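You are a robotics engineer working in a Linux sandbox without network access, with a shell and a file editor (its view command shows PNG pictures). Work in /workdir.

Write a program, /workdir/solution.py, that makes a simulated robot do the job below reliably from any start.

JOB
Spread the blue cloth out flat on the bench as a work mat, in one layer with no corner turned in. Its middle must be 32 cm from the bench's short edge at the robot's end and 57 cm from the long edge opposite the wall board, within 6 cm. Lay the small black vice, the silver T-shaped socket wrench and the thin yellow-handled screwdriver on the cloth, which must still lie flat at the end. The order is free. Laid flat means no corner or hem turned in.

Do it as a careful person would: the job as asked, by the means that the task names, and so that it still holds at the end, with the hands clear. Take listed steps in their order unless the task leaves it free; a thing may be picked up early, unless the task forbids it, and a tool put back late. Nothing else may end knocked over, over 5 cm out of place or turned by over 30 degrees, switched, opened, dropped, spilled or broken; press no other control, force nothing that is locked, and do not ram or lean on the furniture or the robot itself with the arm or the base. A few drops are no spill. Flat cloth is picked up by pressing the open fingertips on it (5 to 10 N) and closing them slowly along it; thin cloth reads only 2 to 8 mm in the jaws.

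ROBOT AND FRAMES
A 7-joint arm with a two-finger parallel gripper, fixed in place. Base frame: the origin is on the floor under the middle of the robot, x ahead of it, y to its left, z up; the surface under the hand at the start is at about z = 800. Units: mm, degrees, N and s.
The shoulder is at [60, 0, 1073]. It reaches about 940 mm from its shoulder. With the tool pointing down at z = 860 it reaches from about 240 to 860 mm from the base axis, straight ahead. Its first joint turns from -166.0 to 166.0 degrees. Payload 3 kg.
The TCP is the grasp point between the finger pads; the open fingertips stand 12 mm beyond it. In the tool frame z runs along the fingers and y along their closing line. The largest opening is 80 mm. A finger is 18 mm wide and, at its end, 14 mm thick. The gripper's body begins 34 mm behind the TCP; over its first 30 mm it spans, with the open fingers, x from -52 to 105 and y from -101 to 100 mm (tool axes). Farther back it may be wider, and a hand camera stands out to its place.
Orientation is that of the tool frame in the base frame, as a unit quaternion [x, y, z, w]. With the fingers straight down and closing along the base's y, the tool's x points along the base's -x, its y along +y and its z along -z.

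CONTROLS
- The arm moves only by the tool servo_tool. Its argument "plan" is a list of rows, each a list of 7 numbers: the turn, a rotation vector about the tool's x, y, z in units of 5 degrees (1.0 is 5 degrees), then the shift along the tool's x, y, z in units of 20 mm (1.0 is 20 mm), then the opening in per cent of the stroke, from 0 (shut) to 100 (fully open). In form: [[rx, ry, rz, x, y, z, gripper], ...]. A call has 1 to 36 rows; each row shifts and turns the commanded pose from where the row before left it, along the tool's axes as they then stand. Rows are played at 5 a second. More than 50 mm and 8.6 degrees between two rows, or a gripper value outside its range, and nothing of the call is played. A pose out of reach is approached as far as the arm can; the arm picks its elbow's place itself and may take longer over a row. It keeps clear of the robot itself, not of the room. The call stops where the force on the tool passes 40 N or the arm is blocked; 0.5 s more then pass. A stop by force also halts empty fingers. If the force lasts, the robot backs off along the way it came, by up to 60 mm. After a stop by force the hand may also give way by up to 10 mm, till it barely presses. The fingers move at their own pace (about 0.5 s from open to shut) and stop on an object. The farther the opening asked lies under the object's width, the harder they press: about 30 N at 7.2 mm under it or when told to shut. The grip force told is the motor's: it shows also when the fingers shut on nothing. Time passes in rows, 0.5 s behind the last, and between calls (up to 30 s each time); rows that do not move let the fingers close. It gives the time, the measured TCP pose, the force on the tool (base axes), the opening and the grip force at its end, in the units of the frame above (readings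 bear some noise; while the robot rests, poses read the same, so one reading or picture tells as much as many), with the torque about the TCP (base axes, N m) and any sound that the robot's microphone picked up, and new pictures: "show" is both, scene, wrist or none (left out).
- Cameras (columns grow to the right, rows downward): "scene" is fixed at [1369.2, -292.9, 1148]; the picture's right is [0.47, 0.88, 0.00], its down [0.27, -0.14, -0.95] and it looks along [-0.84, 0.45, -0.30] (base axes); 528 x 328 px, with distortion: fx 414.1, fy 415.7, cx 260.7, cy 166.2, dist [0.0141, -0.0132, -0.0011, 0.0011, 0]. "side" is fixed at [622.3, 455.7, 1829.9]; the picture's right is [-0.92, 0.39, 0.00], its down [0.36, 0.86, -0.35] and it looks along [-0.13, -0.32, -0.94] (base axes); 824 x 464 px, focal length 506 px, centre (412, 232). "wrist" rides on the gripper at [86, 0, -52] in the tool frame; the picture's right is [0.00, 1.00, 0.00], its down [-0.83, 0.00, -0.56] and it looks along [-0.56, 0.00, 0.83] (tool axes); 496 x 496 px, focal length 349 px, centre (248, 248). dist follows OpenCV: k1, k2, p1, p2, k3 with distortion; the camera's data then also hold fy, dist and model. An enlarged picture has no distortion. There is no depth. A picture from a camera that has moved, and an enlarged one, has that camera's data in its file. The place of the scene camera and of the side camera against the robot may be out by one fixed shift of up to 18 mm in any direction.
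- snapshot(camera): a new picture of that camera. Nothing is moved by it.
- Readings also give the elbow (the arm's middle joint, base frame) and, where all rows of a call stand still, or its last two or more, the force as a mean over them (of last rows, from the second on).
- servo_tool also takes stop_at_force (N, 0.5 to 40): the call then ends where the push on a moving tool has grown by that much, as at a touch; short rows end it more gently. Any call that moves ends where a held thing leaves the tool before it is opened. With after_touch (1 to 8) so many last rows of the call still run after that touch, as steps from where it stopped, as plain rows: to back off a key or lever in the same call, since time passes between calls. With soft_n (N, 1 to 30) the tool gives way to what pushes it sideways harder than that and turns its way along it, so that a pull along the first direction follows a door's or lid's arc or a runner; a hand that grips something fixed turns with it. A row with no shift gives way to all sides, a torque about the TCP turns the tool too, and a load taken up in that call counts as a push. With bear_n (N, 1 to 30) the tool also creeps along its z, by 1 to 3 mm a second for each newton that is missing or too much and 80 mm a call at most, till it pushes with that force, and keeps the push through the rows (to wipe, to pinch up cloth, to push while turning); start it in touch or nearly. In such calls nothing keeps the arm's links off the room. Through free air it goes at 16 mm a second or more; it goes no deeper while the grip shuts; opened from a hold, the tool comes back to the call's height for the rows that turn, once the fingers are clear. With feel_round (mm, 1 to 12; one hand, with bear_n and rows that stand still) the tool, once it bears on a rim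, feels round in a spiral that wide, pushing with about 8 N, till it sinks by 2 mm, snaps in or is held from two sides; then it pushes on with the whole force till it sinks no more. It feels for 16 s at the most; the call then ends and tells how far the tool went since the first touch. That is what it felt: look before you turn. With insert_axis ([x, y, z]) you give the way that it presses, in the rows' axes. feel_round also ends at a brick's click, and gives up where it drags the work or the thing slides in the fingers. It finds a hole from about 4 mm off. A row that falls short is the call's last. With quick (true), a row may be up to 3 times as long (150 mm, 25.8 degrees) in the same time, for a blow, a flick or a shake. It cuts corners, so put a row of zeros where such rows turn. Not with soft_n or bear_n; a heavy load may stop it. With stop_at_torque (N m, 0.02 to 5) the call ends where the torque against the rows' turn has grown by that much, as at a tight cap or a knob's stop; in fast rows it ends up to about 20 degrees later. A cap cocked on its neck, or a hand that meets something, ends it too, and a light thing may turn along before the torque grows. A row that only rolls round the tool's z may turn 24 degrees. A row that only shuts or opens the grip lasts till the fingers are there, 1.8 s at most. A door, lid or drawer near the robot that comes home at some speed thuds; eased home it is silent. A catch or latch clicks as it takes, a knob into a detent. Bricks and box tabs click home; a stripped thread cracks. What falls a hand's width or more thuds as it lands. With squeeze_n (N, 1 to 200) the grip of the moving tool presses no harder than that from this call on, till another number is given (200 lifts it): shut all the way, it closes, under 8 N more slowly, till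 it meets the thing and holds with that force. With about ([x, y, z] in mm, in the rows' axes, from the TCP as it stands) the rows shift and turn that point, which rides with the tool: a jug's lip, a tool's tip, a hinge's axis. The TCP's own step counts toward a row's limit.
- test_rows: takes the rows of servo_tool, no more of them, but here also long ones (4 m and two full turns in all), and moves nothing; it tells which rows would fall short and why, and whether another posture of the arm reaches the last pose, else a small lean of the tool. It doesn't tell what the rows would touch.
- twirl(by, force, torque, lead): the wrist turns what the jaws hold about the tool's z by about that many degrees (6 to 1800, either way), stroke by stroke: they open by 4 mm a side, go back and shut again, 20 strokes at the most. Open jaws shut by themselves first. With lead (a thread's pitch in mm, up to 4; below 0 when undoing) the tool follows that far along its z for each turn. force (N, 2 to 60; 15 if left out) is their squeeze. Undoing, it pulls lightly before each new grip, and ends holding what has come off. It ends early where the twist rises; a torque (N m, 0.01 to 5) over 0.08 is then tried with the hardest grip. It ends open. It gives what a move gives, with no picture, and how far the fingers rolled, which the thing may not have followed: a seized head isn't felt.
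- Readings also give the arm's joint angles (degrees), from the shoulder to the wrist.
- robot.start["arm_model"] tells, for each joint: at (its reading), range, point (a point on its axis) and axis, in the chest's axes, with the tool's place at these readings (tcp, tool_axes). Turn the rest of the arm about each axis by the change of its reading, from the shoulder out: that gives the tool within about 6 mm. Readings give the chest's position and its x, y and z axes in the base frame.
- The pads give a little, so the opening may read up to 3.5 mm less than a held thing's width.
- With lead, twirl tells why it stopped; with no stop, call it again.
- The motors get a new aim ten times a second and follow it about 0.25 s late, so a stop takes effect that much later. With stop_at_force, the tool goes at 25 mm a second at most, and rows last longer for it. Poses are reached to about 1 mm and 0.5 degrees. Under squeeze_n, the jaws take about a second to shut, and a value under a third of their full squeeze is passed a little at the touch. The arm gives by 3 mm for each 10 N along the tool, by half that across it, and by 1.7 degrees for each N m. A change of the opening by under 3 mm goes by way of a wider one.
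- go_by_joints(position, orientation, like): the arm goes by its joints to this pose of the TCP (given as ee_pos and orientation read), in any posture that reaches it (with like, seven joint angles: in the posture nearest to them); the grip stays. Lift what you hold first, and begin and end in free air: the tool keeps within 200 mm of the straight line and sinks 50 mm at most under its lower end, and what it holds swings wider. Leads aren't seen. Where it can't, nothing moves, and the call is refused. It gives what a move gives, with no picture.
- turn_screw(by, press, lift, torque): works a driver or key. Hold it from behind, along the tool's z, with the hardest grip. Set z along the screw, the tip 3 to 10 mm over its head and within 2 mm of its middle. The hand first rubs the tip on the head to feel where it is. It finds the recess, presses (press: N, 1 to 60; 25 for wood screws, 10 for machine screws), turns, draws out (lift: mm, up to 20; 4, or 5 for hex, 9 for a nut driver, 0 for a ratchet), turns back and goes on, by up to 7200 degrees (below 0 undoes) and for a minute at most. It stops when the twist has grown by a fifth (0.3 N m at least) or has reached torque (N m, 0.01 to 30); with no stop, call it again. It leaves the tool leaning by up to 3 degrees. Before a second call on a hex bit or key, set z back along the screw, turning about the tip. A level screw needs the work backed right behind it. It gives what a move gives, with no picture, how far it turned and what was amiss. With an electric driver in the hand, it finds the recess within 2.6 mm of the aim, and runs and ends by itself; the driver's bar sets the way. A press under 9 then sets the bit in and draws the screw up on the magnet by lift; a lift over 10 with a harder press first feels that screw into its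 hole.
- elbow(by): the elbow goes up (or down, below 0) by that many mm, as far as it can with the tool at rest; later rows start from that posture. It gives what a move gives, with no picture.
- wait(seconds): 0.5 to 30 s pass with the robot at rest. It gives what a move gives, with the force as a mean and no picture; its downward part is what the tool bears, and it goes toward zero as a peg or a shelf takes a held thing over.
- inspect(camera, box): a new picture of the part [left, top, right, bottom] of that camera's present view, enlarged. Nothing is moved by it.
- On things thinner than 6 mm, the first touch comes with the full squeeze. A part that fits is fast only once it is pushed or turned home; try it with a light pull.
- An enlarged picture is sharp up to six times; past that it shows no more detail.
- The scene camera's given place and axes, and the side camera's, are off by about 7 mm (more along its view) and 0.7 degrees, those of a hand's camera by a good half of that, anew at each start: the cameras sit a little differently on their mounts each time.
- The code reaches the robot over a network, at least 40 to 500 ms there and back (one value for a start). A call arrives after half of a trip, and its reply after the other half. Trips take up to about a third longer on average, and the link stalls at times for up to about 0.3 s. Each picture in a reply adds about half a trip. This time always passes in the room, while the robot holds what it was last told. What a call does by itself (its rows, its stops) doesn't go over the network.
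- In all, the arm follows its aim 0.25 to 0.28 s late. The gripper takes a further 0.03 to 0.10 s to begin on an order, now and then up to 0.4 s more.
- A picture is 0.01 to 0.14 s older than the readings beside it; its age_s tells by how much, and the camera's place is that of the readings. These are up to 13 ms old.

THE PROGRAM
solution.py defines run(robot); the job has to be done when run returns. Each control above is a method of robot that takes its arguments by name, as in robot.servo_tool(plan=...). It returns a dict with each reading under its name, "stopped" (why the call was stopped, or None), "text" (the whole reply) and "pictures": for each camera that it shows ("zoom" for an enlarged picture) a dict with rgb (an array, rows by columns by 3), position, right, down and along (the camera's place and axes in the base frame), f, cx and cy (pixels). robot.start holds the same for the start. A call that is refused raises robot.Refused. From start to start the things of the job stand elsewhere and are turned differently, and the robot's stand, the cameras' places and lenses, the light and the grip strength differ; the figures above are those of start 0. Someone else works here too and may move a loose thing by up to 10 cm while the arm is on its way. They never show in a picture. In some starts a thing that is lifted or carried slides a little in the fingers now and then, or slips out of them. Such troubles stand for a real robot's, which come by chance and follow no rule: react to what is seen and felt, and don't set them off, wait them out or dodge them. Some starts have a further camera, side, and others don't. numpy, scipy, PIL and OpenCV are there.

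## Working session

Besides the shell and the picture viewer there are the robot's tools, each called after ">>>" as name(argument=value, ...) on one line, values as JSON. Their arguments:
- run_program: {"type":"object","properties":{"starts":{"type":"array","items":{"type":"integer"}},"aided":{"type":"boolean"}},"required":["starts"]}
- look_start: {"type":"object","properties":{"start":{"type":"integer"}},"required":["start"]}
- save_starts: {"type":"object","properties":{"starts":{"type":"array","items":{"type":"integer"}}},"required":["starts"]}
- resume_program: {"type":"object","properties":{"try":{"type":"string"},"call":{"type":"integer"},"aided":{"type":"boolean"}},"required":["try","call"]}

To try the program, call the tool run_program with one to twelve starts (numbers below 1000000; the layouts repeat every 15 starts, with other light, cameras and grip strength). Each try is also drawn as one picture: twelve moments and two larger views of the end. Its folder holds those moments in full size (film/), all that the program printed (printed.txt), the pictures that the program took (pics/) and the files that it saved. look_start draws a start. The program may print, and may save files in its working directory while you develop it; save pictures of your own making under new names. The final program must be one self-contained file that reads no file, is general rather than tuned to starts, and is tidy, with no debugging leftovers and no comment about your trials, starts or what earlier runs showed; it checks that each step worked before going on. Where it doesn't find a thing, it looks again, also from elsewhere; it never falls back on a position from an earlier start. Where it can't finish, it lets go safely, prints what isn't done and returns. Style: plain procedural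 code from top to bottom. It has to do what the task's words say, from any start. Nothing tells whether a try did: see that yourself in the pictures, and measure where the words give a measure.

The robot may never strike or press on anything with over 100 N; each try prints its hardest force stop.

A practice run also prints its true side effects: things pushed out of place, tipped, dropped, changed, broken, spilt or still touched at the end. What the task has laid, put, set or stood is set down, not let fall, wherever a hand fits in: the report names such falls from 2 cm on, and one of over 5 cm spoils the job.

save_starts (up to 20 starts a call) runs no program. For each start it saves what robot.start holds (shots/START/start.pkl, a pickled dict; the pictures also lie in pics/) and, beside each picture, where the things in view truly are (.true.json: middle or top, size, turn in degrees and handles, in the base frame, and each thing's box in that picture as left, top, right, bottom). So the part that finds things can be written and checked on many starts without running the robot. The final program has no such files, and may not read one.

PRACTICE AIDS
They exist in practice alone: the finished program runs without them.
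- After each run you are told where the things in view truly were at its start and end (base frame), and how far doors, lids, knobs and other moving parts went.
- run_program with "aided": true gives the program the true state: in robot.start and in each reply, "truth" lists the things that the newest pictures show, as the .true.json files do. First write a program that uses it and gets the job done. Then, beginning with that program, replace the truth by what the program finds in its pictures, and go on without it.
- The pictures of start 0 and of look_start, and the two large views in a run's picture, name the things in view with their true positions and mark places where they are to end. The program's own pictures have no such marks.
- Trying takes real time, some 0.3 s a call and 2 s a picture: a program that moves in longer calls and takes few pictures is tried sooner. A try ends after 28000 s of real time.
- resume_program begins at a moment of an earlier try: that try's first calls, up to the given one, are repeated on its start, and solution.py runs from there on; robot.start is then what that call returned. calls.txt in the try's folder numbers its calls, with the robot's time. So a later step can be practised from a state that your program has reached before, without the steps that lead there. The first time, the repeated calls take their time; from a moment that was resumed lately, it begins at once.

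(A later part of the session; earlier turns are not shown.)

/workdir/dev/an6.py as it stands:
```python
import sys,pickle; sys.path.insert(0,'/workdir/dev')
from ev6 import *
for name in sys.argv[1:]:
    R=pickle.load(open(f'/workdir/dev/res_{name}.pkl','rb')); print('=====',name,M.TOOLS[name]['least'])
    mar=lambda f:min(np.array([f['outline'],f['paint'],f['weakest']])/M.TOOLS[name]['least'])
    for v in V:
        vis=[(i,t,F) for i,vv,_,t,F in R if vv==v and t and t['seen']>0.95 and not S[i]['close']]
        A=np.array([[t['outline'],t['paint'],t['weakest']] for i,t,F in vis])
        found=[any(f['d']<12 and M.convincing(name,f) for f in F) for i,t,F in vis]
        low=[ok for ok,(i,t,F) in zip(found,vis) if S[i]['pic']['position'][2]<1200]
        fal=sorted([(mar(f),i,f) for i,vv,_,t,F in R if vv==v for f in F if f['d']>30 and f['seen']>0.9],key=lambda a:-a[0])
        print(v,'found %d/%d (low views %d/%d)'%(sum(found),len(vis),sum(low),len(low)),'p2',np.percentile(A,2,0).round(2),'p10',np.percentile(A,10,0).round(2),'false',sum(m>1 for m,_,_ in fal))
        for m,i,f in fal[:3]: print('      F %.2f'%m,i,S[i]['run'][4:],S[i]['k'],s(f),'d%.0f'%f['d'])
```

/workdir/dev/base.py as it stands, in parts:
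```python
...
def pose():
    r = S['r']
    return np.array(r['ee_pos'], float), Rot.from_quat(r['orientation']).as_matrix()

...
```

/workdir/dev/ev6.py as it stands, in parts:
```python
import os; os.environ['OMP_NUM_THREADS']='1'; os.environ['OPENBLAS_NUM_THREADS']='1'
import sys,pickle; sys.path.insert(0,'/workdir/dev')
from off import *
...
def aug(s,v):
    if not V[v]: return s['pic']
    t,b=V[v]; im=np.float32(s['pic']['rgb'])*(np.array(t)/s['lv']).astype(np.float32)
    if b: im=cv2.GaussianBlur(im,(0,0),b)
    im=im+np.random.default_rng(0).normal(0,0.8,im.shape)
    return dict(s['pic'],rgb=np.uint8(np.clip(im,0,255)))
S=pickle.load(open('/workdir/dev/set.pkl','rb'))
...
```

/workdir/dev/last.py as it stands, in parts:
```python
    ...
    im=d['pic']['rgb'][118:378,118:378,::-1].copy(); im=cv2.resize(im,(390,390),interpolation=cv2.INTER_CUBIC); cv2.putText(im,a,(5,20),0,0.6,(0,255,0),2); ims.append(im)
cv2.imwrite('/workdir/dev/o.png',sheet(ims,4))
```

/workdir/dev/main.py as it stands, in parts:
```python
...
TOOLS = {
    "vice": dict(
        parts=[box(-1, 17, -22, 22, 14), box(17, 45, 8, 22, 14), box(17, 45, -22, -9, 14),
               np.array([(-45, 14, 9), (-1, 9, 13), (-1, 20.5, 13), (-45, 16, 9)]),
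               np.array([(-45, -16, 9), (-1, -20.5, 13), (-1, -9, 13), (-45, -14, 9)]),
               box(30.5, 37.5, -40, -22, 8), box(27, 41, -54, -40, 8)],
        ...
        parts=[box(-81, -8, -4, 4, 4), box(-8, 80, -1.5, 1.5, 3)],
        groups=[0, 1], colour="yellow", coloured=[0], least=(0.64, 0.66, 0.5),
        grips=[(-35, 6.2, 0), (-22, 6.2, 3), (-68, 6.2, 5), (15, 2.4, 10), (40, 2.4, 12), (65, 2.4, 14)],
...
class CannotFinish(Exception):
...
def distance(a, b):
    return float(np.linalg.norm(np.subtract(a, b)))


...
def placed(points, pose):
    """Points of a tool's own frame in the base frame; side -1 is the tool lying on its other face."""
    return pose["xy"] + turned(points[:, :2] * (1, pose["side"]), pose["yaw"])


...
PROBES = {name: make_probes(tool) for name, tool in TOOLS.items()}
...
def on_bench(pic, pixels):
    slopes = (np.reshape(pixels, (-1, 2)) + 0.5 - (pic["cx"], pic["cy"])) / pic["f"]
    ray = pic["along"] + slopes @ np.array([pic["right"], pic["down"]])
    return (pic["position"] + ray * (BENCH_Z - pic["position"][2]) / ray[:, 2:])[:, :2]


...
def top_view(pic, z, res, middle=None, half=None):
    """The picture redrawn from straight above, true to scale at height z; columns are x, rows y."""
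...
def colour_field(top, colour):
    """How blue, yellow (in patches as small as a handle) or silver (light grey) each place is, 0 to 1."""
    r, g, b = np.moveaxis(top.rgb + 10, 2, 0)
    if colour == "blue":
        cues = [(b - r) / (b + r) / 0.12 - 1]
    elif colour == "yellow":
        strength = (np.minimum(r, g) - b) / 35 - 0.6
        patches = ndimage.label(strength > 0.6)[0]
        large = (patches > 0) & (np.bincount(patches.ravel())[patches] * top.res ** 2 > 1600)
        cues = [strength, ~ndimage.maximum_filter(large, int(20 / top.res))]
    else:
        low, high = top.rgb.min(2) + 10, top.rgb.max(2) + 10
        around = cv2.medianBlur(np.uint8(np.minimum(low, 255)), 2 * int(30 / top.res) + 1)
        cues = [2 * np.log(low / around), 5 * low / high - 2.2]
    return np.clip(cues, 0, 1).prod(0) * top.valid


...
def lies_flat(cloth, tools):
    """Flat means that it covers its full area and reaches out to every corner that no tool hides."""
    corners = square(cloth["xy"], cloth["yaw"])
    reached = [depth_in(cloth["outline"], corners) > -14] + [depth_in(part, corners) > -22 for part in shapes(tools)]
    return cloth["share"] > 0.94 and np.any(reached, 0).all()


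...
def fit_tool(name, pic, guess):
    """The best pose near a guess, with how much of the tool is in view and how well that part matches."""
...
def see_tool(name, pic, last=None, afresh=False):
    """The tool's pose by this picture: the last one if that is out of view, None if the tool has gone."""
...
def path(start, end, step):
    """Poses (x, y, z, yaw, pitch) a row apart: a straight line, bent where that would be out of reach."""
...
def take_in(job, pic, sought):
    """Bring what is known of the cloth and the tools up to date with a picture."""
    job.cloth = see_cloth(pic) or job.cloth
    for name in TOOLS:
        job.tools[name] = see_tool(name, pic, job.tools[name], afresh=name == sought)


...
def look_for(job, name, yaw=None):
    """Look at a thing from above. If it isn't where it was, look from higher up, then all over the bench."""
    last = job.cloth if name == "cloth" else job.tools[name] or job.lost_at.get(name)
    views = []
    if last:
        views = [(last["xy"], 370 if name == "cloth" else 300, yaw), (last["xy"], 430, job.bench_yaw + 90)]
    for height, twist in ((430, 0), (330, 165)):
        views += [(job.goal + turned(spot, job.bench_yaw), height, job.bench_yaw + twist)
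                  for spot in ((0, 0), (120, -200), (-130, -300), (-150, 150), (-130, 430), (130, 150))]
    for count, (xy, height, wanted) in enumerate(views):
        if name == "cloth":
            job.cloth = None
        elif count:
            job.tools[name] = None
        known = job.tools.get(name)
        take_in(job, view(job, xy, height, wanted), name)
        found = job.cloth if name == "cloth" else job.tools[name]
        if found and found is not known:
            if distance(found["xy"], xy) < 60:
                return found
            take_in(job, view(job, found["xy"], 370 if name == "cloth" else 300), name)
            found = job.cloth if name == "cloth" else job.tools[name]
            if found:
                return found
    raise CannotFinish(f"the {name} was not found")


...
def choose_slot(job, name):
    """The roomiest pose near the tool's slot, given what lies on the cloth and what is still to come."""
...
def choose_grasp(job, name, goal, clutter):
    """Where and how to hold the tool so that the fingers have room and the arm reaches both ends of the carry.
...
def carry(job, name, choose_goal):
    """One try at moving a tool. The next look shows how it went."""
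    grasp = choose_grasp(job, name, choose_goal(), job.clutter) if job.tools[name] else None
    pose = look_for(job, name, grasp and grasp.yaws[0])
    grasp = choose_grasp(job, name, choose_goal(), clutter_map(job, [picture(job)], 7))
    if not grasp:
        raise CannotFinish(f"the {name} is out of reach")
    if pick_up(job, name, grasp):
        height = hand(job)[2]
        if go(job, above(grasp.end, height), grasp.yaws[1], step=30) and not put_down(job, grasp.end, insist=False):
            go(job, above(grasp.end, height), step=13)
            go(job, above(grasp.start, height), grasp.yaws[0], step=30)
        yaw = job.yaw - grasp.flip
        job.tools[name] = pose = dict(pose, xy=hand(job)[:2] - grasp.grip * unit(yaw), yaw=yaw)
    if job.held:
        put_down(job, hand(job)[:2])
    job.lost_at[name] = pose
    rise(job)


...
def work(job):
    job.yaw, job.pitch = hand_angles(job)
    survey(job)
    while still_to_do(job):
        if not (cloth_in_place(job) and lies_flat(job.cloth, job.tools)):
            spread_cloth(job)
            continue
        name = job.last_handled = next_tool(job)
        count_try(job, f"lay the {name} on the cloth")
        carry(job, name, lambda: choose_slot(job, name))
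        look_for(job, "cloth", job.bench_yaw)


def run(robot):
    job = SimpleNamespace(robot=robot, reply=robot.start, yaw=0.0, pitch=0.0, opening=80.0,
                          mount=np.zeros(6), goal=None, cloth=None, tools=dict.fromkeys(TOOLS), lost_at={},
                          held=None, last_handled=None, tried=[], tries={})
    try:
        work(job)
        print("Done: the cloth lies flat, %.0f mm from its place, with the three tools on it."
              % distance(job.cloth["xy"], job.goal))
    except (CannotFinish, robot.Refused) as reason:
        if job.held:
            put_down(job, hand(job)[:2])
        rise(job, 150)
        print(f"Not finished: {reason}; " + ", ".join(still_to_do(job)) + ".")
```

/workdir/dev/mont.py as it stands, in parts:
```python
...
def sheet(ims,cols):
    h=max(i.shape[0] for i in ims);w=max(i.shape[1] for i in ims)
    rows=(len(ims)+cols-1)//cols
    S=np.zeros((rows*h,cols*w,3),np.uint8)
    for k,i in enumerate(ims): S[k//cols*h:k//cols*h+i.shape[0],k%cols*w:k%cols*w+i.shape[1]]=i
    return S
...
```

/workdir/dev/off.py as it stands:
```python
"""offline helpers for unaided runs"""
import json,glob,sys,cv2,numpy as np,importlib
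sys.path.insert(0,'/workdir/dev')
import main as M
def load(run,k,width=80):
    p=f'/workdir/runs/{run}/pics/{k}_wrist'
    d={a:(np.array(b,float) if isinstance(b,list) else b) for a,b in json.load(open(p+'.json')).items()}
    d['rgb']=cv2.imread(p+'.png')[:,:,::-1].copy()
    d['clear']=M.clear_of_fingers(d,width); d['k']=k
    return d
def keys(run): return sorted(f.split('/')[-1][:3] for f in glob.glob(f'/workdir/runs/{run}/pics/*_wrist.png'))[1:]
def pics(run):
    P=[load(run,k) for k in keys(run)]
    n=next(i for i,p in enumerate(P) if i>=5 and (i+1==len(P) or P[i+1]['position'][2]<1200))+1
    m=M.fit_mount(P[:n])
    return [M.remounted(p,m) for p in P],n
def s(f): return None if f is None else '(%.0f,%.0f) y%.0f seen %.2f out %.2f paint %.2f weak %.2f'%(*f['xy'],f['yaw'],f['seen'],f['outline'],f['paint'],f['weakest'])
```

```bash
cat /tmp/bash_jobs.1000/de761bb9aaa1/stdout /tmp/bash_jobs.1000/de761bb9aaa1/stderr
```

```text
===== screwdriver (0.64, 0.66, 0.5)
orig found 79/79 (low views 48/48) p2 [0.84 0.92 0.81] p10 [0.85 0.96 0.84] false 0
      F 0.74 300 start116 8 (719,355) y213 seen 1.00 out 0.49 paint 0.55 weak 0.37 d234
      F 0.58 28 start1 6 (650,354) y214 seen 1.00 out 0.46 paint 0.57 weak 0.29 d235
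      F 0.51 178 start5 6 (351,-647) y125 seen 1.00 out 0.45 paint 0.59 weak 0.26 d240
bright_cool found 64/79 (low views 40/48) p2 [0.59 0.59 0.48] p10 [0.63 0.68 0.57] false 5
      F 1.25 309 start116 62 (617,740) y136 seen 1.00 out 0.80 paint 0.89 weak 0.68 d477
      F 1.25 309 start116 62 (653,704) y136 seen 1.00 out 0.80 paint 0.94 weak 0.67 d431
      F 1.24 309 start116 62 (631,726) y136 seen 1.00 out 0.79 paint 0.91 weak 0.67 d459
bright_warm found 71/79 (low views 46/48) p2 [0.65 0.57 0.58] p10 [0.7  0.67 0.67] false 1
      F 1.03 212 start6 17 (654,547) y231 seen 0.91 out 0.66 paint 0.75 weak 0.52 d264
      F 0.91 199 start6 4 (658,550) y230 seen 1.00 out 0.77 paint 0.60 weak 0.73 d264
      F 0.81 271 start9 4 (622,443) y231 seen 1.00 out 0.71 paint 0.53 weak 0.63 d262
dark_cool found 58/79 (low views 42/48) p2 [0.78 0.   0.73] p10 [0.81 0.04 0.79] false 0
      F 0.99 301 start116 10 (664,736) y316 seen 0.98 out 0.63 paint 0.81 weak 0.59 d446
      F 0.90 309 start116 62 (654,705) y136 seen 1.00 out 0.78 paint 0.59 weak 0.63 d432
      F 0.89 309 start116 62 (642,717) y136 seen 1.00 out 0.77 paint 0.59 weak 0.60 d447
dark_warm found 70/79 (low views 43/48) p2 [0.83 0.49 0.77] p10 [0.83 0.59 0.82] false 0
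      F 0.64 28 start1 6 (654,357) y215 seen 1.00 out 0.48 paint 0.49 weak 0.32 d231
      F 0.56 321 start120 42 (1021,55) y182 seen 0.96 out 0.57 paint 0.37 weak 0.51 d473
      F 0.53 11 start0 12 (765,-164) y178 seen 0.97 out 0.49 paint 0.51 weak 0.27 d233

real	19m50.769s
user	36m17.560s
sys	1m5.786s
```

```bash
cd /workdir; cat > dev/x2.py <<'E'
import sys,pickle; sys.path.insert(0,'/workdir/dev')
from ev6 import *
from mont import sheet
R=pickle.load(open('/workdir/dev/res_screwdriver.pkl','rb'))
def crop(i,v,f,txt):
    top=M.top_view(aug(S[i],v),806,1.0,f['xy'],100); im=np.uint8(top.rgb[:,:,::-1]).copy()
    for q in M.placed(np.array([[-90,0,0],[90,0,0]]),f): cv2.circle(im,tuple(np.int32(q-top.origin).tolist()),2,(0,0,255),-1)
    c=np.int32(M.placed(M.PROBES['screwdriver'].core,f)-top.origin); col=np.median(top.rgb[c[:,1],c[:,0]],0).round().astype(int)
    cv2.putText(im,txt,(2,12),0,0.4,(0,255,0)); cv2.putText(im,'%s %.2f %.2f'%(col,f['outline'],f['paint']),(2,195),0,0.4,(0,255,0)); return im
ims=[]
for v in V:
    T=sorted([(t['paint'],i,t) for i,vv,_,t,F in R if vv==v and t and t['seen']>0.95 and not S[i]['close']],key=lambda a:a[0])
    for k in (0,3,8): ims.append(crop(T[k][1],v,T[k][2],f'T {v} {T[k][1]}'))
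    F=sorted([(f['outline']+0.5*f['paint'],i,f) for i,vv,_,t,F in R if vv==v for f in F if f['d']>30 and f['seen']>0.9],key=lambda a:-a[0])
    seen=set();n=0
    for _,i,f in F:
        if S[i]['run'] in seen: continue
        seen.add(S[i]['run']); ims.append(crop(i,v,f,f'F {v} {i}')); n+=1
        if n==4: break
cv2.imwrite('/workdir/dev/o.png',sheet(ims,7))
E
python dev/x2.py
```

```text
(no output)
```

View /workdir/dev/o.png

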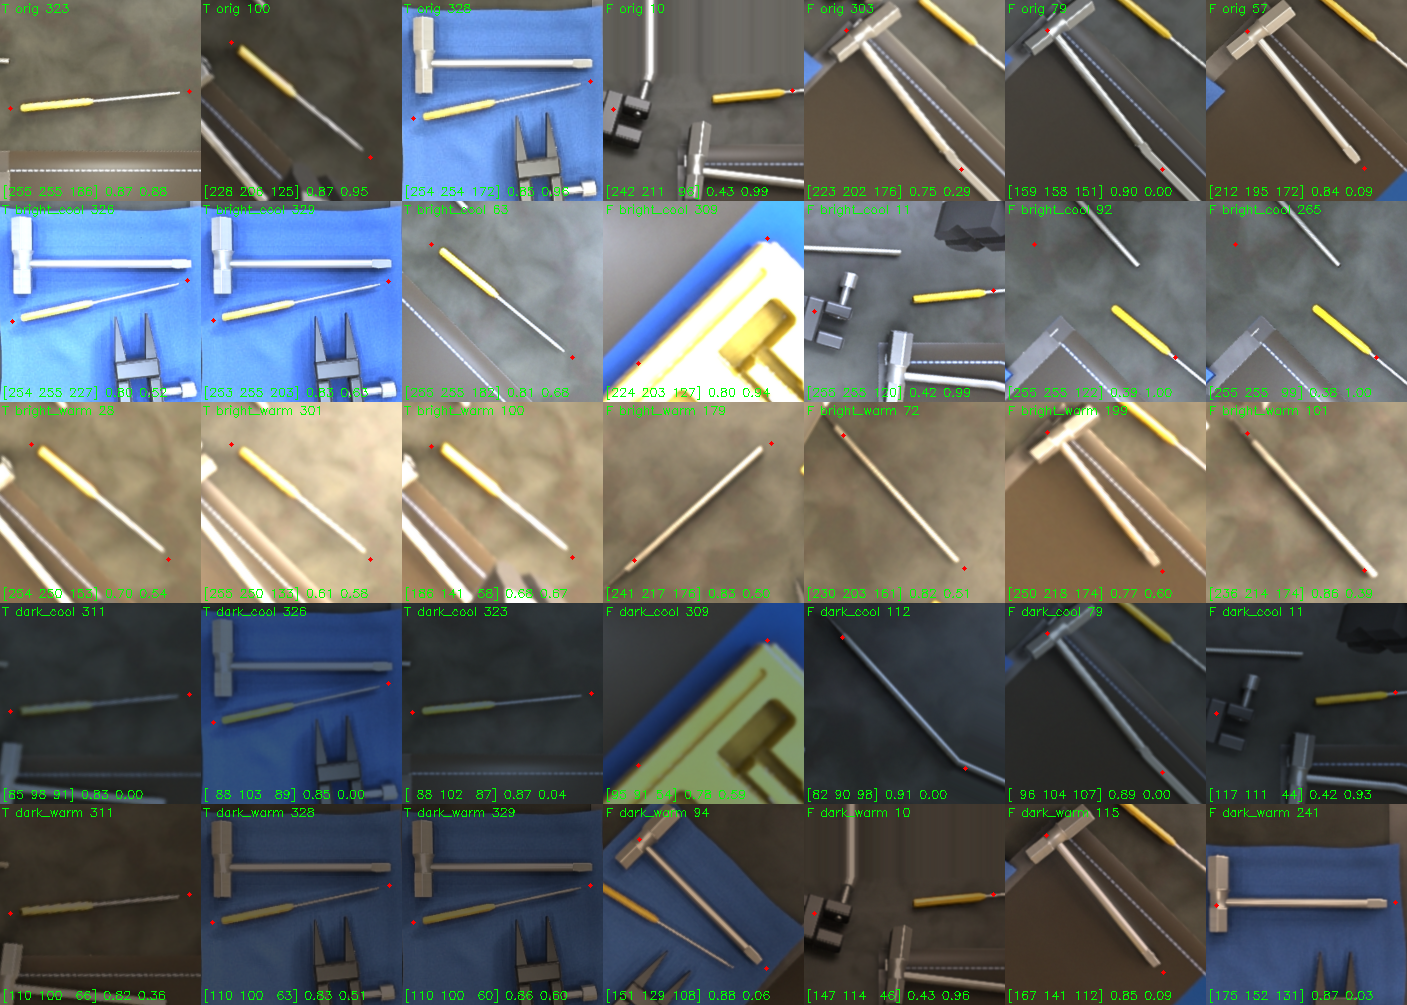

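```bash
cd /workdir; python - <<'E'
p='/workdir/dev/main.py'; s=open(p).read()
old=s[s.index("        strength = (np.minimum(r, g) - b) / 35"):s.index("    else:\n        low, high")]
new='''        yellow = np.clip((g - b - 0.8 * abs(r - g)) / 25 - 0.7, 0, 1) * top.valid
        area_nearby = 140 ** 2 * ndimage.uniform_filter(yellow, int(140 / top.res), mode="constant")
        cues = [yellow, 2.5 - area_nearby / 800]
'''
s=s.replace(old,new)
open(p,'w').write(s)
E
cat > dev/ev7.py <<'E'
# quick re-score of stored candidates
import sys,pickle; sys.path.insert(0,'/workdir/dev')
from ev6 import *
def skip(i,v): return v.startswith('dark') and S[i]['run'].startswith('015')
def re1(a):
    i,v,name,t,F=a; p=aug(S[i],v)
    if t and t['seen']>0.95: t=M.fit_tool(name,p,t)
    G=[]
    for f in sorted((f for f in F if f['d']>30 and f['seen']>0.9 and f['outline']>0.45),key=lambda f:-f['outline'])[:2]: G.append(dict(M.fit_tool(name,p,f),d=f['d']))
    if t and t['seen']>0.95: G.append(dict(t,d=0))
    return i,v,name,t,G
if __name__=='__main__':
    name=sys.argv[1]
    R=[r for r in pickle.load(open(f'/workdir/dev/res0_{name}.pkl','rb')) if not skip(r[0],r[1]) and not S[r[0]]['close']]
    with Pool(2) as P: R=P.map(re1,R,8)
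    pickle.dump(R,open(f'/workdir/dev/res_{name}.pkl','wb'))
E
cp dev/res_screwdriver.pkl dev/res0_screwdriver.pkl; time python dev/ev7.py screwdriver; python dev/an6.py screwdriver; python dev/x2.py
```

```text
===== screwdriver (0.64, 0.66, 0.5)
orig found 78/78 (low views 47/47) p2 [0.84 0.95 0.82] p10 [0.85 0.96 0.84] false 0
      F 0.36 324 start120 61 (1097,54) y181 seen 0.97 out 0.78 paint 0.24 weak 0.70 d529
      F 0.15 313 start120 5 (809,-76) y8 seen 1.00 out 0.79 paint 0.10 weak 0.78 d107
      F 0.08 306 start116 42 (695,446) y229 seen 1.00 out 0.79 paint 0.05 weak 0.79 d265
bright_cool found 65/79 (low views 41/48) p2 [0.59 0.6  0.48] p10 [0.63 0.71 0.59] false 0
      F 0.47 301 start116 10 (636,719) y312 seen 0.97 out 0.82 paint 0.31 weak 0.79 d443
      F 0.45 324 start120 61 (1096,54) y181 seen 0.97 out 0.77 paint 0.30 weak 0.69 d529
      F 0.25 301 start116 10 (651,704) y138 seen 1.00 out 0.80 paint 0.17 weak 0.75 d435
bright_warm found 65/79 (low views 43/48) p2 [0.68 0.   0.64] p10 [0.75 0.18 0.73] false 0
      F 0.84 313 start120 5 (804,-77) y185 seen 1.00 out 0.78 paint 0.56 weak 0.71 d264
      F 0.83 180 start5 8 (444,-622) y140 seen 1.00 out 0.76 paint 0.55 weak 0.75 d265
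      F 0.78 86 start14 21 (658,409) y229 seen 1.00 out 0.76 paint 0.52 weak 0.71 d265
dark_cool found 61/64 (low views 41/41) p2 [0.78 0.63 0.73] p10 [0.81 0.85 0.81] false 0
      F 0.00 0 start0 1 (361,479) y268 seen 0.95 out 0.70 paint 0.00 weak 0.50 d880
      F 0.00 0 start0 1 (467,373) y177 seen 1.00 out 0.63 paint 0.00 weak 0.44 d823
      F 0.00 1 start0 2 (361,486) y268 seen 1.00 out 0.65 paint 0.00 weak 0.44 d887
dark_warm found 63/64 (low views 41/41) p2 [0.85 0.7  0.84] p10 [0.86 0.85 0.85] false 0
      F 0.00 0 start0 1 (360,478) y268 seen 0.94 out 0.69 paint 0.00 weak 0.49 d881
      F 0.00 0 start0 1 (469,373) y177 seen 1.00 out 0.61 paint 0.00 weak 0.44 d823
      F 0.00 1 start0 2 (361,486) y268 seen 1.00 out 0.63 paint 0.00 weak 0.44 d887
real	1m39.263s
user	2m59.085s
sys	0m10.624s
```

View /workdir/dev/o.png

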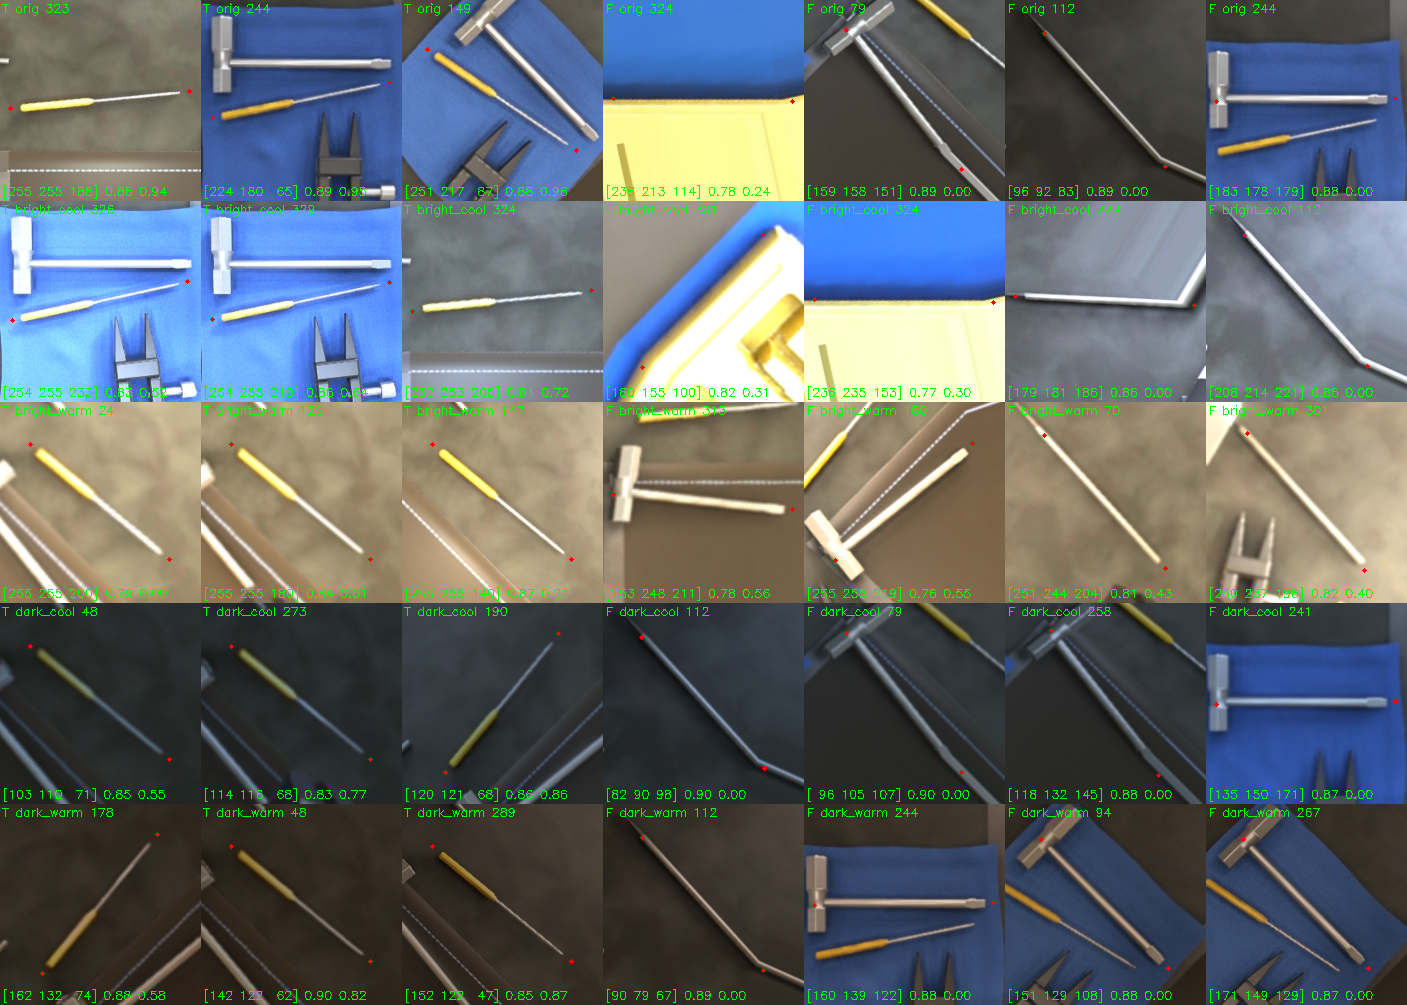

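```bash
cd /workdir; python - <<'E'
p='/workdir/dev/main.py'; s=open(p).read()
old='''        yellow = np.clip((g - b - 0.8 * abs(r - g)) / 25 - 0.7, 0, 1) * top.valid
'''
new='''        tint = g - b - 0.8 * abs(r - g)
        yellow = np.clip((tint - np.clip(np.median(tint) + 10, 17, 35)) / 25, 0, 1) * top.valid
'''
assert old in s
s=s.replace(old,new).replace("least=(0.64, 0.66, 0.5)","least=(0.58, 0.62, 0.45)")
open(p,'w').write(s)
E
python dev/ev7.py screwdriver; python dev/an6.py screwdriver; (python dev/ev6.py cloth vice wrench > dev/ev6.log 2>&1; echo done)
```

```text
===== screwdriver (0.58, 0.62, 0.45)
orig found 78/78 (low views 47/47) p2 [0.84 0.94 0.82] p10 [0.85 0.96 0.84] false 0
      F 0.41 324 start120 61 (1097,54) y181 seen 0.97 out 0.77 paint 0.25 weak 0.68 d529
      F 0.11 313 start120 5 (809,-76) y9 seen 1.00 out 0.79 paint 0.07 weak 0.79 d107
      F 0.09 306 start116 42 (695,446) y229 seen 1.00 out 0.79 paint 0.06 weak 0.79 d265
bright_cool found 74/79 (low views 47/48) p2 [0.59 0.61 0.48] p10 [0.63 0.71 0.59] false 0
      F 0.92 324 start120 61 (1096,54) y182 seen 0.97 out 0.73 paint 0.57 weak 0.62 d529
      F 0.49 301 start116 10 (636,719) y312 seen 0.97 out 0.82 paint 0.30 weak 0.79 d443
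      F 0.27 301 start116 10 (651,704) y138 seen 1.00 out 0.80 paint 0.16 weak 0.75 d435
bright_warm found 79/79 (low views 48/48) p2 [0.63 0.87 0.53] p10 [0.7  0.91 0.66] false 0
      F 0.82 180 start5 8 (444,-622) y140 seen 1.00 out 0.76 paint 0.51 weak 0.75 d265
      F 0.76 86 start14 21 (658,409) y229 seen 1.00 out 0.76 paint 0.47 weak 0.71 d265
      F 0.71 313 start120 5 (804,-77) y185 seen 1.00 out 0.78 paint 0.44 weak 0.71 d264
dark_cool found 63/64 (low views 41/41) p2 [0.78 0.65 0.73] p10 [0.81 0.86 0.81] false 0
      F 0.00 0 start0 1 (361,479) y268 seen 0.95 out 0.70 paint 0.00 weak 0.50 d880
      F 0.00 0 start0 1 (467,373) y177 seen 1.00 out 0.63 paint 0.00 weak 0.44 d823
      F 0.00 1 start0 2 (361,486) y268 seen 1.00 out 0.65 paint 0.00 weak 0.44 d887
dark_warm found 63/64 (low views 41/41) p2 [0.85 0.72 0.84] p10 [0.86 0.86 0.85] false 0
      F 0.00 0 start0 1 (360,478) y268 seen 0.94 out 0.69 paint 0.00 weak 0.49 d881
      F 0.00 0 start0 1 (469,373) y177 seen 1.00 out 0.61 paint 0.00 weak 0.44 d823
      F 0.00 1 start0 2 (361,486) y268 seen 1.00 out 0.63 paint 0.00 weak 0.44 d887
Still running in the background as job /tmp/bash_jobs.1000/04e538668a33 (pid 5803).
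```

```bash
cd /workdir; python - <<'E'
p='/workdir/dev/main.py'; s=open(p).read()
def rep(a,b):
    global s
    assert s.count(a)==1,a
    s=s.replace(a,b)
rep('''        job.tools[name] = see_tool(name, pic, job.tools[name], afresh=name == sought)
''','''        pose = see_tool(name, pic, job.tools[name], afresh=name == sought)
        job.tools[name] = pose if pose and all(distance(pose["xy"], xy) > 50 for xy in job.out_of_reach) else None
''')
rep('''    raise CannotFinish(f"the {name} was not found")''','''    raise CannotFinish(f"the {name} was not found within reach")''')
rep('''    grasp = choose_grasp(job, name, choose_goal(), job.clutter) if job.tools[name] else None
''','''    grasp = choose_grasp(job, name, choose_goal(), job.clutter)
''')
rep('''        raise CannotFinish(f"the {name} is out of reach")
    if pick_up''','''        job.out_of_reach.append(pose["xy"])     # it may be a look-alike, so the search goes on elsewhere
        job.tools[name] = None
        return
    if pick_up''')
rep('''        carry(job, name, lambda: choose_slot(job, name))
        look_for(job, "cloth", job.bench_yaw)
''','''        if job.tools[name]:
            carry(job, name, lambda: choose_slot(job, name))
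            look_for(job, "cloth", job.bench_yaw)
        else:
            look_for(job, name)
''')
rep('''held=None, last_handled=None, tried=[], tries={})''','''out_of_reach=[], held=None, last_handled=None, tried=[], tries={})''')
open(p,'w').write(s)
E
cat > dev/an7.py <<'E'
import sys,pickle; sys.path.insert(0,'/workdir/dev')
from ev6 import *
R=pickle.load(open('/workdir/dev/res_cloth.pkl','rb')); D={(i,v):c for i,v,_,c,_ in R}
for v in V:
    ok=bad=extra=0; out=[]
    for i,s_ in enumerate(S):
        o,c=D[i,'orig'],D[i,v]
        if s_['close']:
            if c: out.append(('close',i,round(c['share'],2)))
            continue
        if o and c:
            if M.distance(o['xy'],c['xy'])<4 and c['share']>0.95 and (M.lies_flat(c,{})or not M.lies_flat(o,{})): ok+=1
            else: out.append(('diff',i,round(M.distance(o['xy'],c['xy'])),round(c['share'],2),bool(M.lies_flat(c,{}))))
        elif o: out.append(('miss',i))
        elif c: out.append(('extra',i,round(M.distance(s_['T']['cloth'][0][0],c['xy'])),round(c['share'],2)))
    print(v,ok,out)
E
python dev/an7.py
```

```text
orig 95 []
bright_cool 95 []
bright_warm 85 [('diff', 36, 13, 0.84, False), ('miss', 111), ('miss', 117), ('diff', 120, 6, 0.9, False), ('diff', 123, 5, 0.92, False), ('diff', 241, 0, 0.96, False), ('miss', 297), ('diff', 302, 16, 0.8, False), ('diff', 303, 12, 0.85, False), ('diff', 307, 5, 0.85, False)]
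dark_cool 95 []
dark_warm 95 []
```

```bash
cd /workdir; python - <<'E'
import sys,pickle; sys.path.insert(0,'/workdir/dev')
from ev6 import *
from mont import sheet
ims=[]
for i in (36,111,117,120,297,302,303,307):
    p=aug(S[i],'bright_warm'); top=M.top_view(p,804,1.2,S[i]['T']['cloth'][0][0],180)
    im=np.uint8(top.rgb[:,:,::-1]).copy(); cv2.putText(im,'%d %s'%(i,np.percentile(top.rgb[100:200,100:200].reshape(-1,3),70,axis=0).round()),(2,12),0,0.45,(0,255,0)); ims+= [im,np.uint8(np.dstack([M.colour_field(top,'blue')*255]*3))]
cv2.imwrite('dev/o.png',sheet(ims,4))
E
```

```text
(no output)
```

View /workdir/dev/o.png

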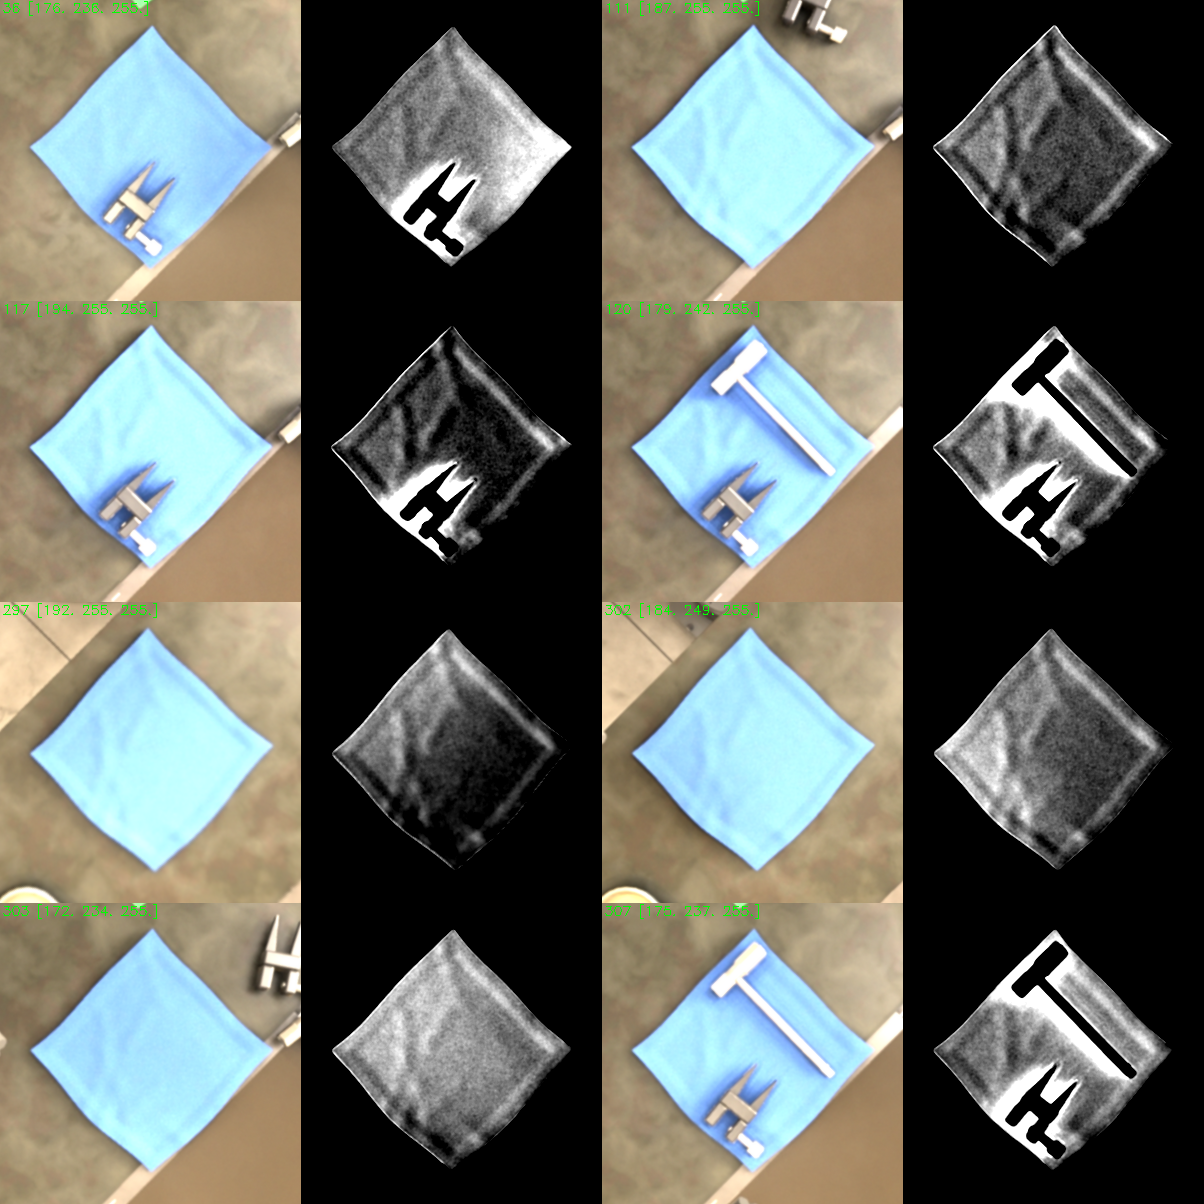

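```bash
cd /workdir; sed -i 's|cues = \[(b - r) / (b + r) / 0.12 - 1\]|cues = [(b - r) / np.minimum(b + r, 300) / 0.12 - 1]|' dev/main.py; sed -n '/^def colour_field/,/^# ---/p' dev/main.py; ls -la dev/res_*; sleep 560
```

```text
def colour_field(top, colour):
    """How blue, yellow (in patches as small as a handle) or silver (light grey) each place is, 0 to 1."""
    r, g, b = np.moveaxis(top.rgb + 10, 2, 0)
    if colour == "blue":
        cues = [(b - r) / np.minimum(b + r, 300) / 0.12 - 1]
    elif colour == "yellow":
        tint = g - b - 0.8 * abs(r - g)
        yellow = np.clip((tint - np.clip(np.median(tint) + 10, 17, 35)) / 25, 0, 1) * top.valid
        area_nearby = 140 ** 2 * ndimage.uniform_filter(yellow, int(140 / top.res), mode="constant")
        cues = [yellow, 2.5 - area_nearby / 800]
    else:
        low, high = top.rgb.min(2) + 10, top.rgb.max(2) + 10
        around = cv2.medianBlur(np.uint8(np.minimum(low, 255)), 2 * int(30 / top.res) + 1)
        cues = [2 * np.log(low / around), 5 * low / high - 2.2]
    return np.clip(cues, 0, 1).prod(0) * top.valid


# ---------------------------------------------------------------- finding the bench
-rw-r--r-- 1 agent agent  262334 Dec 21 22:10 dev/res_cloth.pkl
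-rw-r--r-- 1 agent agent  746529 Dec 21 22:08 dev/res_screwdriver.pkl
-rw-r--r-- 1 agent agent 1826302 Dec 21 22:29 dev/res_vice.pkl
```

```bash
cd /workdir; cat dev/ev6.log; python dev/an6.py vice wrench; python - <<'E'
import sys,pickle; sys.path.insert(0,'/workdir/dev')
from ev6 import *
for name,f in (('vice','res_vice'),('wrench','res_wrench'),('screwdriver','res0_screwdriver')):
    R=pickle.load(open(f'/workdir/dev/{f}.pkl','rb'))
    for v in V:
        A=[]
        for i,vv,_,t,F in R:
            if vv==v and S[i]['close'] and t:
                c=M.on_bench(S[i]['pic'],(248,400))[0]
                if M.distance(c,t['xy'])<60 and t['seen']>0.4:
                    if name=='screwdriver': t=M.fit_tool(name,aug(S[i],v),t)
                    A.append((t['outline'],t['paint']))
        A=np.array(A); print(name,v,len(A),np.sort(A,0)[:3].T.round(2).tolist(),'need',(0.65*np.array(M.TOOLS[name]['least'][:2])).round(2))
E
```

```text
===== vice (0.42, 0.4, 0.28)
orig found 158/159 (low views 107/107) p2 [0.53 0.61 0.33] p10 [0.58 0.84 0.43] false 0
      F 0.89 89 start14 24 (638,376) y231 seen 1.00 out 0.38 paint 0.58 weak 0.25 d336
      F 0.69 104 start2 10 (611,390) y231 seen 1.00 out 0.31 paint 0.95 weak 0.19 d243
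      F 0.62 180 start5 8 (372,-634) y143 seen 1.00 out 0.26 paint 0.56 weak 0.21 d212
bright_cool found 157/159 (low views 106/107) p2 [0.54 0.63 0.34] p10 [0.58 0.83 0.43] false 0
      F 0.64 89 start14 24 (634,359) y217 seen 1.00 out 0.27 paint 0.55 weak 0.22 d322
      F 0.58 324 start120 61 (1006,57) y187 seen 0.97 out 0.24 paint 0.48 weak 0.20 d462
      F 0.56 294 start9 27 (414,324) y230 seen 1.00 out 0.23 paint 1.00 weak 0.17 d243
bright_warm found 159/159 (low views 107/107) p2 [0.57 0.63 0.35] p10 [0.6  0.8  0.44] false 0
      F 0.68 89 start14 24 (638,377) y233 seen 1.00 out 0.33 paint 0.52 weak 0.19 d337
      F 0.65 11 start0 12 (759,-101) y190 seen 1.00 out 0.34 paint 0.66 weak 0.18 d310
      F 0.63 49 start13 7 (671,337) y231 seen 1.00 out 0.26 paint 0.53 weak 0.22 d278
dark_cool found 159/159 (low views 107/107) p2 [0.55 0.68 0.37] p10 [0.59 0.86 0.46] false 0
      F 0.86 89 start14 24 (638,376) y231 seen 1.00 out 0.39 paint 0.61 weak 0.24 d336
      F 0.72 115 start2 21 (636,370) y229 seen 1.00 out 0.30 paint 0.59 weak 0.21 d374
      F 0.65 104 start2 10 (610,393) y235 seen 1.00 out 0.33 paint 0.97 weak 0.18 d248
dark_warm found 158/159 (low views 107/107) p2 [0.52 0.59 0.32] p10 [0.57 0.79 0.41] false 0
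      F 0.87 89 start14 24 (638,376) y231 seen 1.00 out 0.37 paint 0.54 weak 0.24 d335
      F 0.64 104 start2 10 (610,393) y234 seen 1.00 out 0.31 paint 0.92 weak 0.18 d247
      F 0.62 115 start2 21 (635,370) y229 seen 1.00 out 0.30 paint 0.55 weak 0.17 d374
===== wrench (0.66, 0.68, 0.33)
orig found 74/76 (low views 54/54) p2 [0.74 0.79 0.36] p10 [0.79 0.85 0.5 ] false 0
      F 0.93 311 start120 2 (827,-75) y186 seen 0.94 out 0.68 paint 0.63 weak 0.35 d209
      F 0.89 68 start14 3 (-1,823) y224 seen 0.90 out 0.59 paint 0.68 weak 0.47 d952
      F 0.89 118 start2 24 (639,461) y229 seen 1.00 out 0.62 paint 0.61 weak 0.29 d210
bright_cool found 74/76 (low views 54/54) p2 [0.71 0.77 0.36] p10 [0.74 0.83 0.49] false 0
      F 0.89 311 start120 2 (827,-75) y186 seen 0.94 out 0.67 paint 0.61 weak 0.34 d208
      F 0.89 68 start14 3 (-2,823) y224 seen 0.90 out 0.59 paint 0.68 weak 0.48 d953
      F 0.84 228 start7 7 (834,-125) y185 seen 1.00 out 0.61 paint 0.57 weak 0.28 d215
bright_warm found 74/76 (low views 54/54) p2 [0.73 0.76 0.37] p10 [0.75 0.82 0.5 ] false 0
      F 0.97 68 start14 3 (-2,824) y224 seen 0.90 out 0.64 paint 0.71 weak 0.49 d953
      F 0.95 311 start120 2 (828,-75) y186 seen 0.94 out 0.68 paint 0.64 weak 0.37 d209
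      F 0.93 126 start3 3 (64,893) y224 seen 1.00 out 0.61 paint 0.65 weak 0.43 d956
dark_cool found 74/76 (low views 54/54) p2 [0.75 0.79 0.35] p10 [0.81 0.87 0.54] false 0
      F 0.88 311 start120 2 (826,-75) y186 seen 0.94 out 0.68 paint 0.60 weak 0.32 d208
      F 0.87 118 start2 24 (638,460) y229 seen 1.00 out 0.63 paint 0.59 weak 0.29 d209
      F 0.86 101 start2 7 (642,464) y230 seen 1.00 out 0.61 paint 0.59 weak 0.28 d212
dark_warm found 74/76 (low views 54/54) p2 [0.73 0.78 0.36] p10 [0.78 0.83 0.5 ] false 0
      F 0.92 311 start120 2 (828,-75) y186 seen 0.94 out 0.67 paint 0.63 weak 0.36 d209
      F 0.88 118 start2 24 (639,461) y229 seen 1.00 out 0.62 paint 0.60 weak 0.29 d210
      F 0.88 307 start116 59 (509,386) y226 seen 1.00 out 0.69 paint 0.65 weak 0.29 d196
vice orig 23 [[0.48, 0.49, 0.5], [1.0, 1.0, 1.0]] need [0.27 0.26]
vice bright_cool 23 [[0.48, 0.5, 0.5], [1.0, 1.0, 1.0]] need [0.27 0.26]
vice bright_warm 23 [[0.48, 0.5, 0.5], [1.0, 1.0, 1.0]] need [0.27 0.26]
vice dark_cool 23 [[0.47, 0.48, 0.49], [1.0, 1.0, 1.0]] need [0.27 0.26]
vice dark_warm 23 [[0.47, 0.48, 0.48], [1.0, 1.0, 1.0]] need [0.27 0.26]
wrench orig 13 [[0.68, 0.68, 0.7], [0.71, 0.76, 0.78]] need [0.43 0.44]
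wrench bright_cool 13 [[0.68, 0.69, 0.7], [0.72, 0.73, 0.76]] need [0.43 0.44]
wrench bright_warm 13 [[0.68, 0.69, 0.7], [0.71, 0.73, 0.79]] need [0.43 0.44]
wrench dark_cool 13 [[0.68, 0.69, 0.69], [0.78, 0.8, 0.81]] need [0.43 0.44]
wrench dark_warm 13 [[0.68, 0.68, 0.69], [0.7, 0.77, 0.78]] need [0.43 0.44]
screwdriver orig 12 [[0.78, 0.81, 0.82], [0.72, 0.78, 0.79]] need [0.38 0.4 ]
screwdriver bright_cool 12 [[0.78, 0.81, 0.81], [0.86, 0.92, 0.95]] need [0.38 0.4 ]
screwdriver bright_warm 12 [[0.79, 0.81, 0.81], [0.75, 0.9, 0.9]] need [0.38 0.4 ]
screwdriver dark_cool 12 [[0.8, 0.81, 0.82], [0.38, 0.55, 0.58]] need [0.38 0.4 ]
screwdriver dark_warm 12 [[0.8, 0.81, 0.81], [0.1, 0.29, 0.32]] need [0.38 0.4 ]
```

```bash
cd /workdir; python - <<'E'
import sys,pickle; sys.path.insert(0,'/workdir/dev')
from ev6 import *
from mont import sheet
R=pickle.load(open('/workdir/dev/res0_screwdriver.pkl','rb'));ims=[]
for i,vv,_,t,F in R:
    if vv=='orig' and S[i]['close'] and t and M.distance(M.on_bench(S[i]['pic'],(248,400))[0],t['xy'])<60 and t['seen']>0.4:
        top=M.top_view(S[i]['pic'],806,1.0,t['xy'],115); c=np.int32(M.placed(M.PROBES['screwdriver'].core,t)-top.origin); c=c[top.valid[c[:,1],c[:,0]]]
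        r,g,b=np.moveaxis(top.rgb,2,0); tint=g-b-0.8*abs(r-g)
        print(i,S[i]['run'],S[i]['lv'],len(c),np.median(top.rgb[c[:,1],c[:,0]],0).round(),np.percentile(tint[c[:,1],c[:,0]],[10,50]).round(),'bench',np.median(top.rgb[top.valid],0).round(),np.median(tint).round(),[round(M.fit_tool('screwdriver',aug(S[i],v),t)['paint'],2) for v in V])
        ims.append(cv2.resize(S[i]['pic']['rgb'][:,:,::-1],(248,248),interpolation=cv2.INTER_AREA))
cv2.imwrite('dev/o.png',sheet(ims,6))
E
```

```text
21 014_start0 [82. 79. 68.] 55 [156. 117.  47.] [22. 42.] bench [70. 68. 58.] 6.0 [np.float32(0.72), np.float32(0.87), np.float32(0.79), np.float32(0.41), np.float32(0.1)]
41 014_start1 [77. 71. 58.] 78 [183. 139.  41.] [30. 57.] bench [78. 73. 58.] 8.0 [np.float32(0.87), np.float32(0.99), np.float32(0.97), np.float32(0.75), np.float32(0.54)]
64 014_start13 [77. 69. 55.] 78 [184. 139.  44.] [28. 46.] bench [80. 72. 56.] 7.0 [np.float32(0.86), np.float32(0.98), np.float32(0.98), np.float32(0.76), np.float32(0.54)]
93 014_start14 [66. 67. 62.] 78 [133. 107.  32.] [24. 44.] bench [56. 56. 50.] 3.0 [np.float32(0.8), np.float32(0.97), np.float32(0.9), np.float32(0.59), np.float32(0.32)]
122 014_start2 [53. 50. 41.] 78 [152. 118.  37.] [30. 54.] bench [61. 58. 48.] 6.0 [np.float32(0.85), np.float32(0.92), np.float32(0.94), np.float32(0.86), np.float32(0.67)]
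148 014_start3 [81. 74. 60.] 78 [161. 119.  30.] [27. 50.] bench [87. 80. 65.] 6.0 [np.float32(0.82), np.float32(0.99), np.float32(0.94), np.float32(0.68), np.float32(0.49)]
171 014_start4 [65. 63. 54.] 78 [150. 119.  37.] [25. 45.] bench [59. 57. 48.] 5.0 [np.float32(0.79), np.float32(0.98), np.float32(0.96), np.float32(0.65), np.float32(0.42)]
194 014_start5 [77. 79. 69.] 65 [173. 148.  58.] [35. 59.] bench [72. 74. 64.] 5.0 [np.float32(0.91), np.float32(0.95), np.float32(0.91), np.float32(0.55), np.float32(0.29)]
220 014_start6 [68. 65. 55.] 78 [158. 122.  32.] [21. 54.] bench [70. 65. 53.] 7.0 [np.float32(0.8), np.float32(0.96), np.float32(0.9), np.float32(0.72), np.float32(0.53)]
243 014_start7 [57. 55. 48.] 78 [179. 144.  47.] [27. 54.] bench [68. 65. 57.] 3.0 [np.float32(0.85), np.float32(0.98), np.float32(0.99), np.float32(0.82), np.float32(0.61)]
266 014_start8 [61. 60. 52.] 78 [156. 123.  30.] [30. 64.] bench [64. 63. 53.] 7.0 [np.float32(0.89), np.float32(1.0), np.float32(0.98), np.float32(0.83), np.float32(0.62)]
293 014_start9 [73. 67. 54.] 78 [186. 144.  42.] [21. 54.] bench [73. 67. 54.] 6.0 [np.float32(0.78), np.float32(0.96), np.float32(0.93), np.float32(0.68), np.float32(0.53)]
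```

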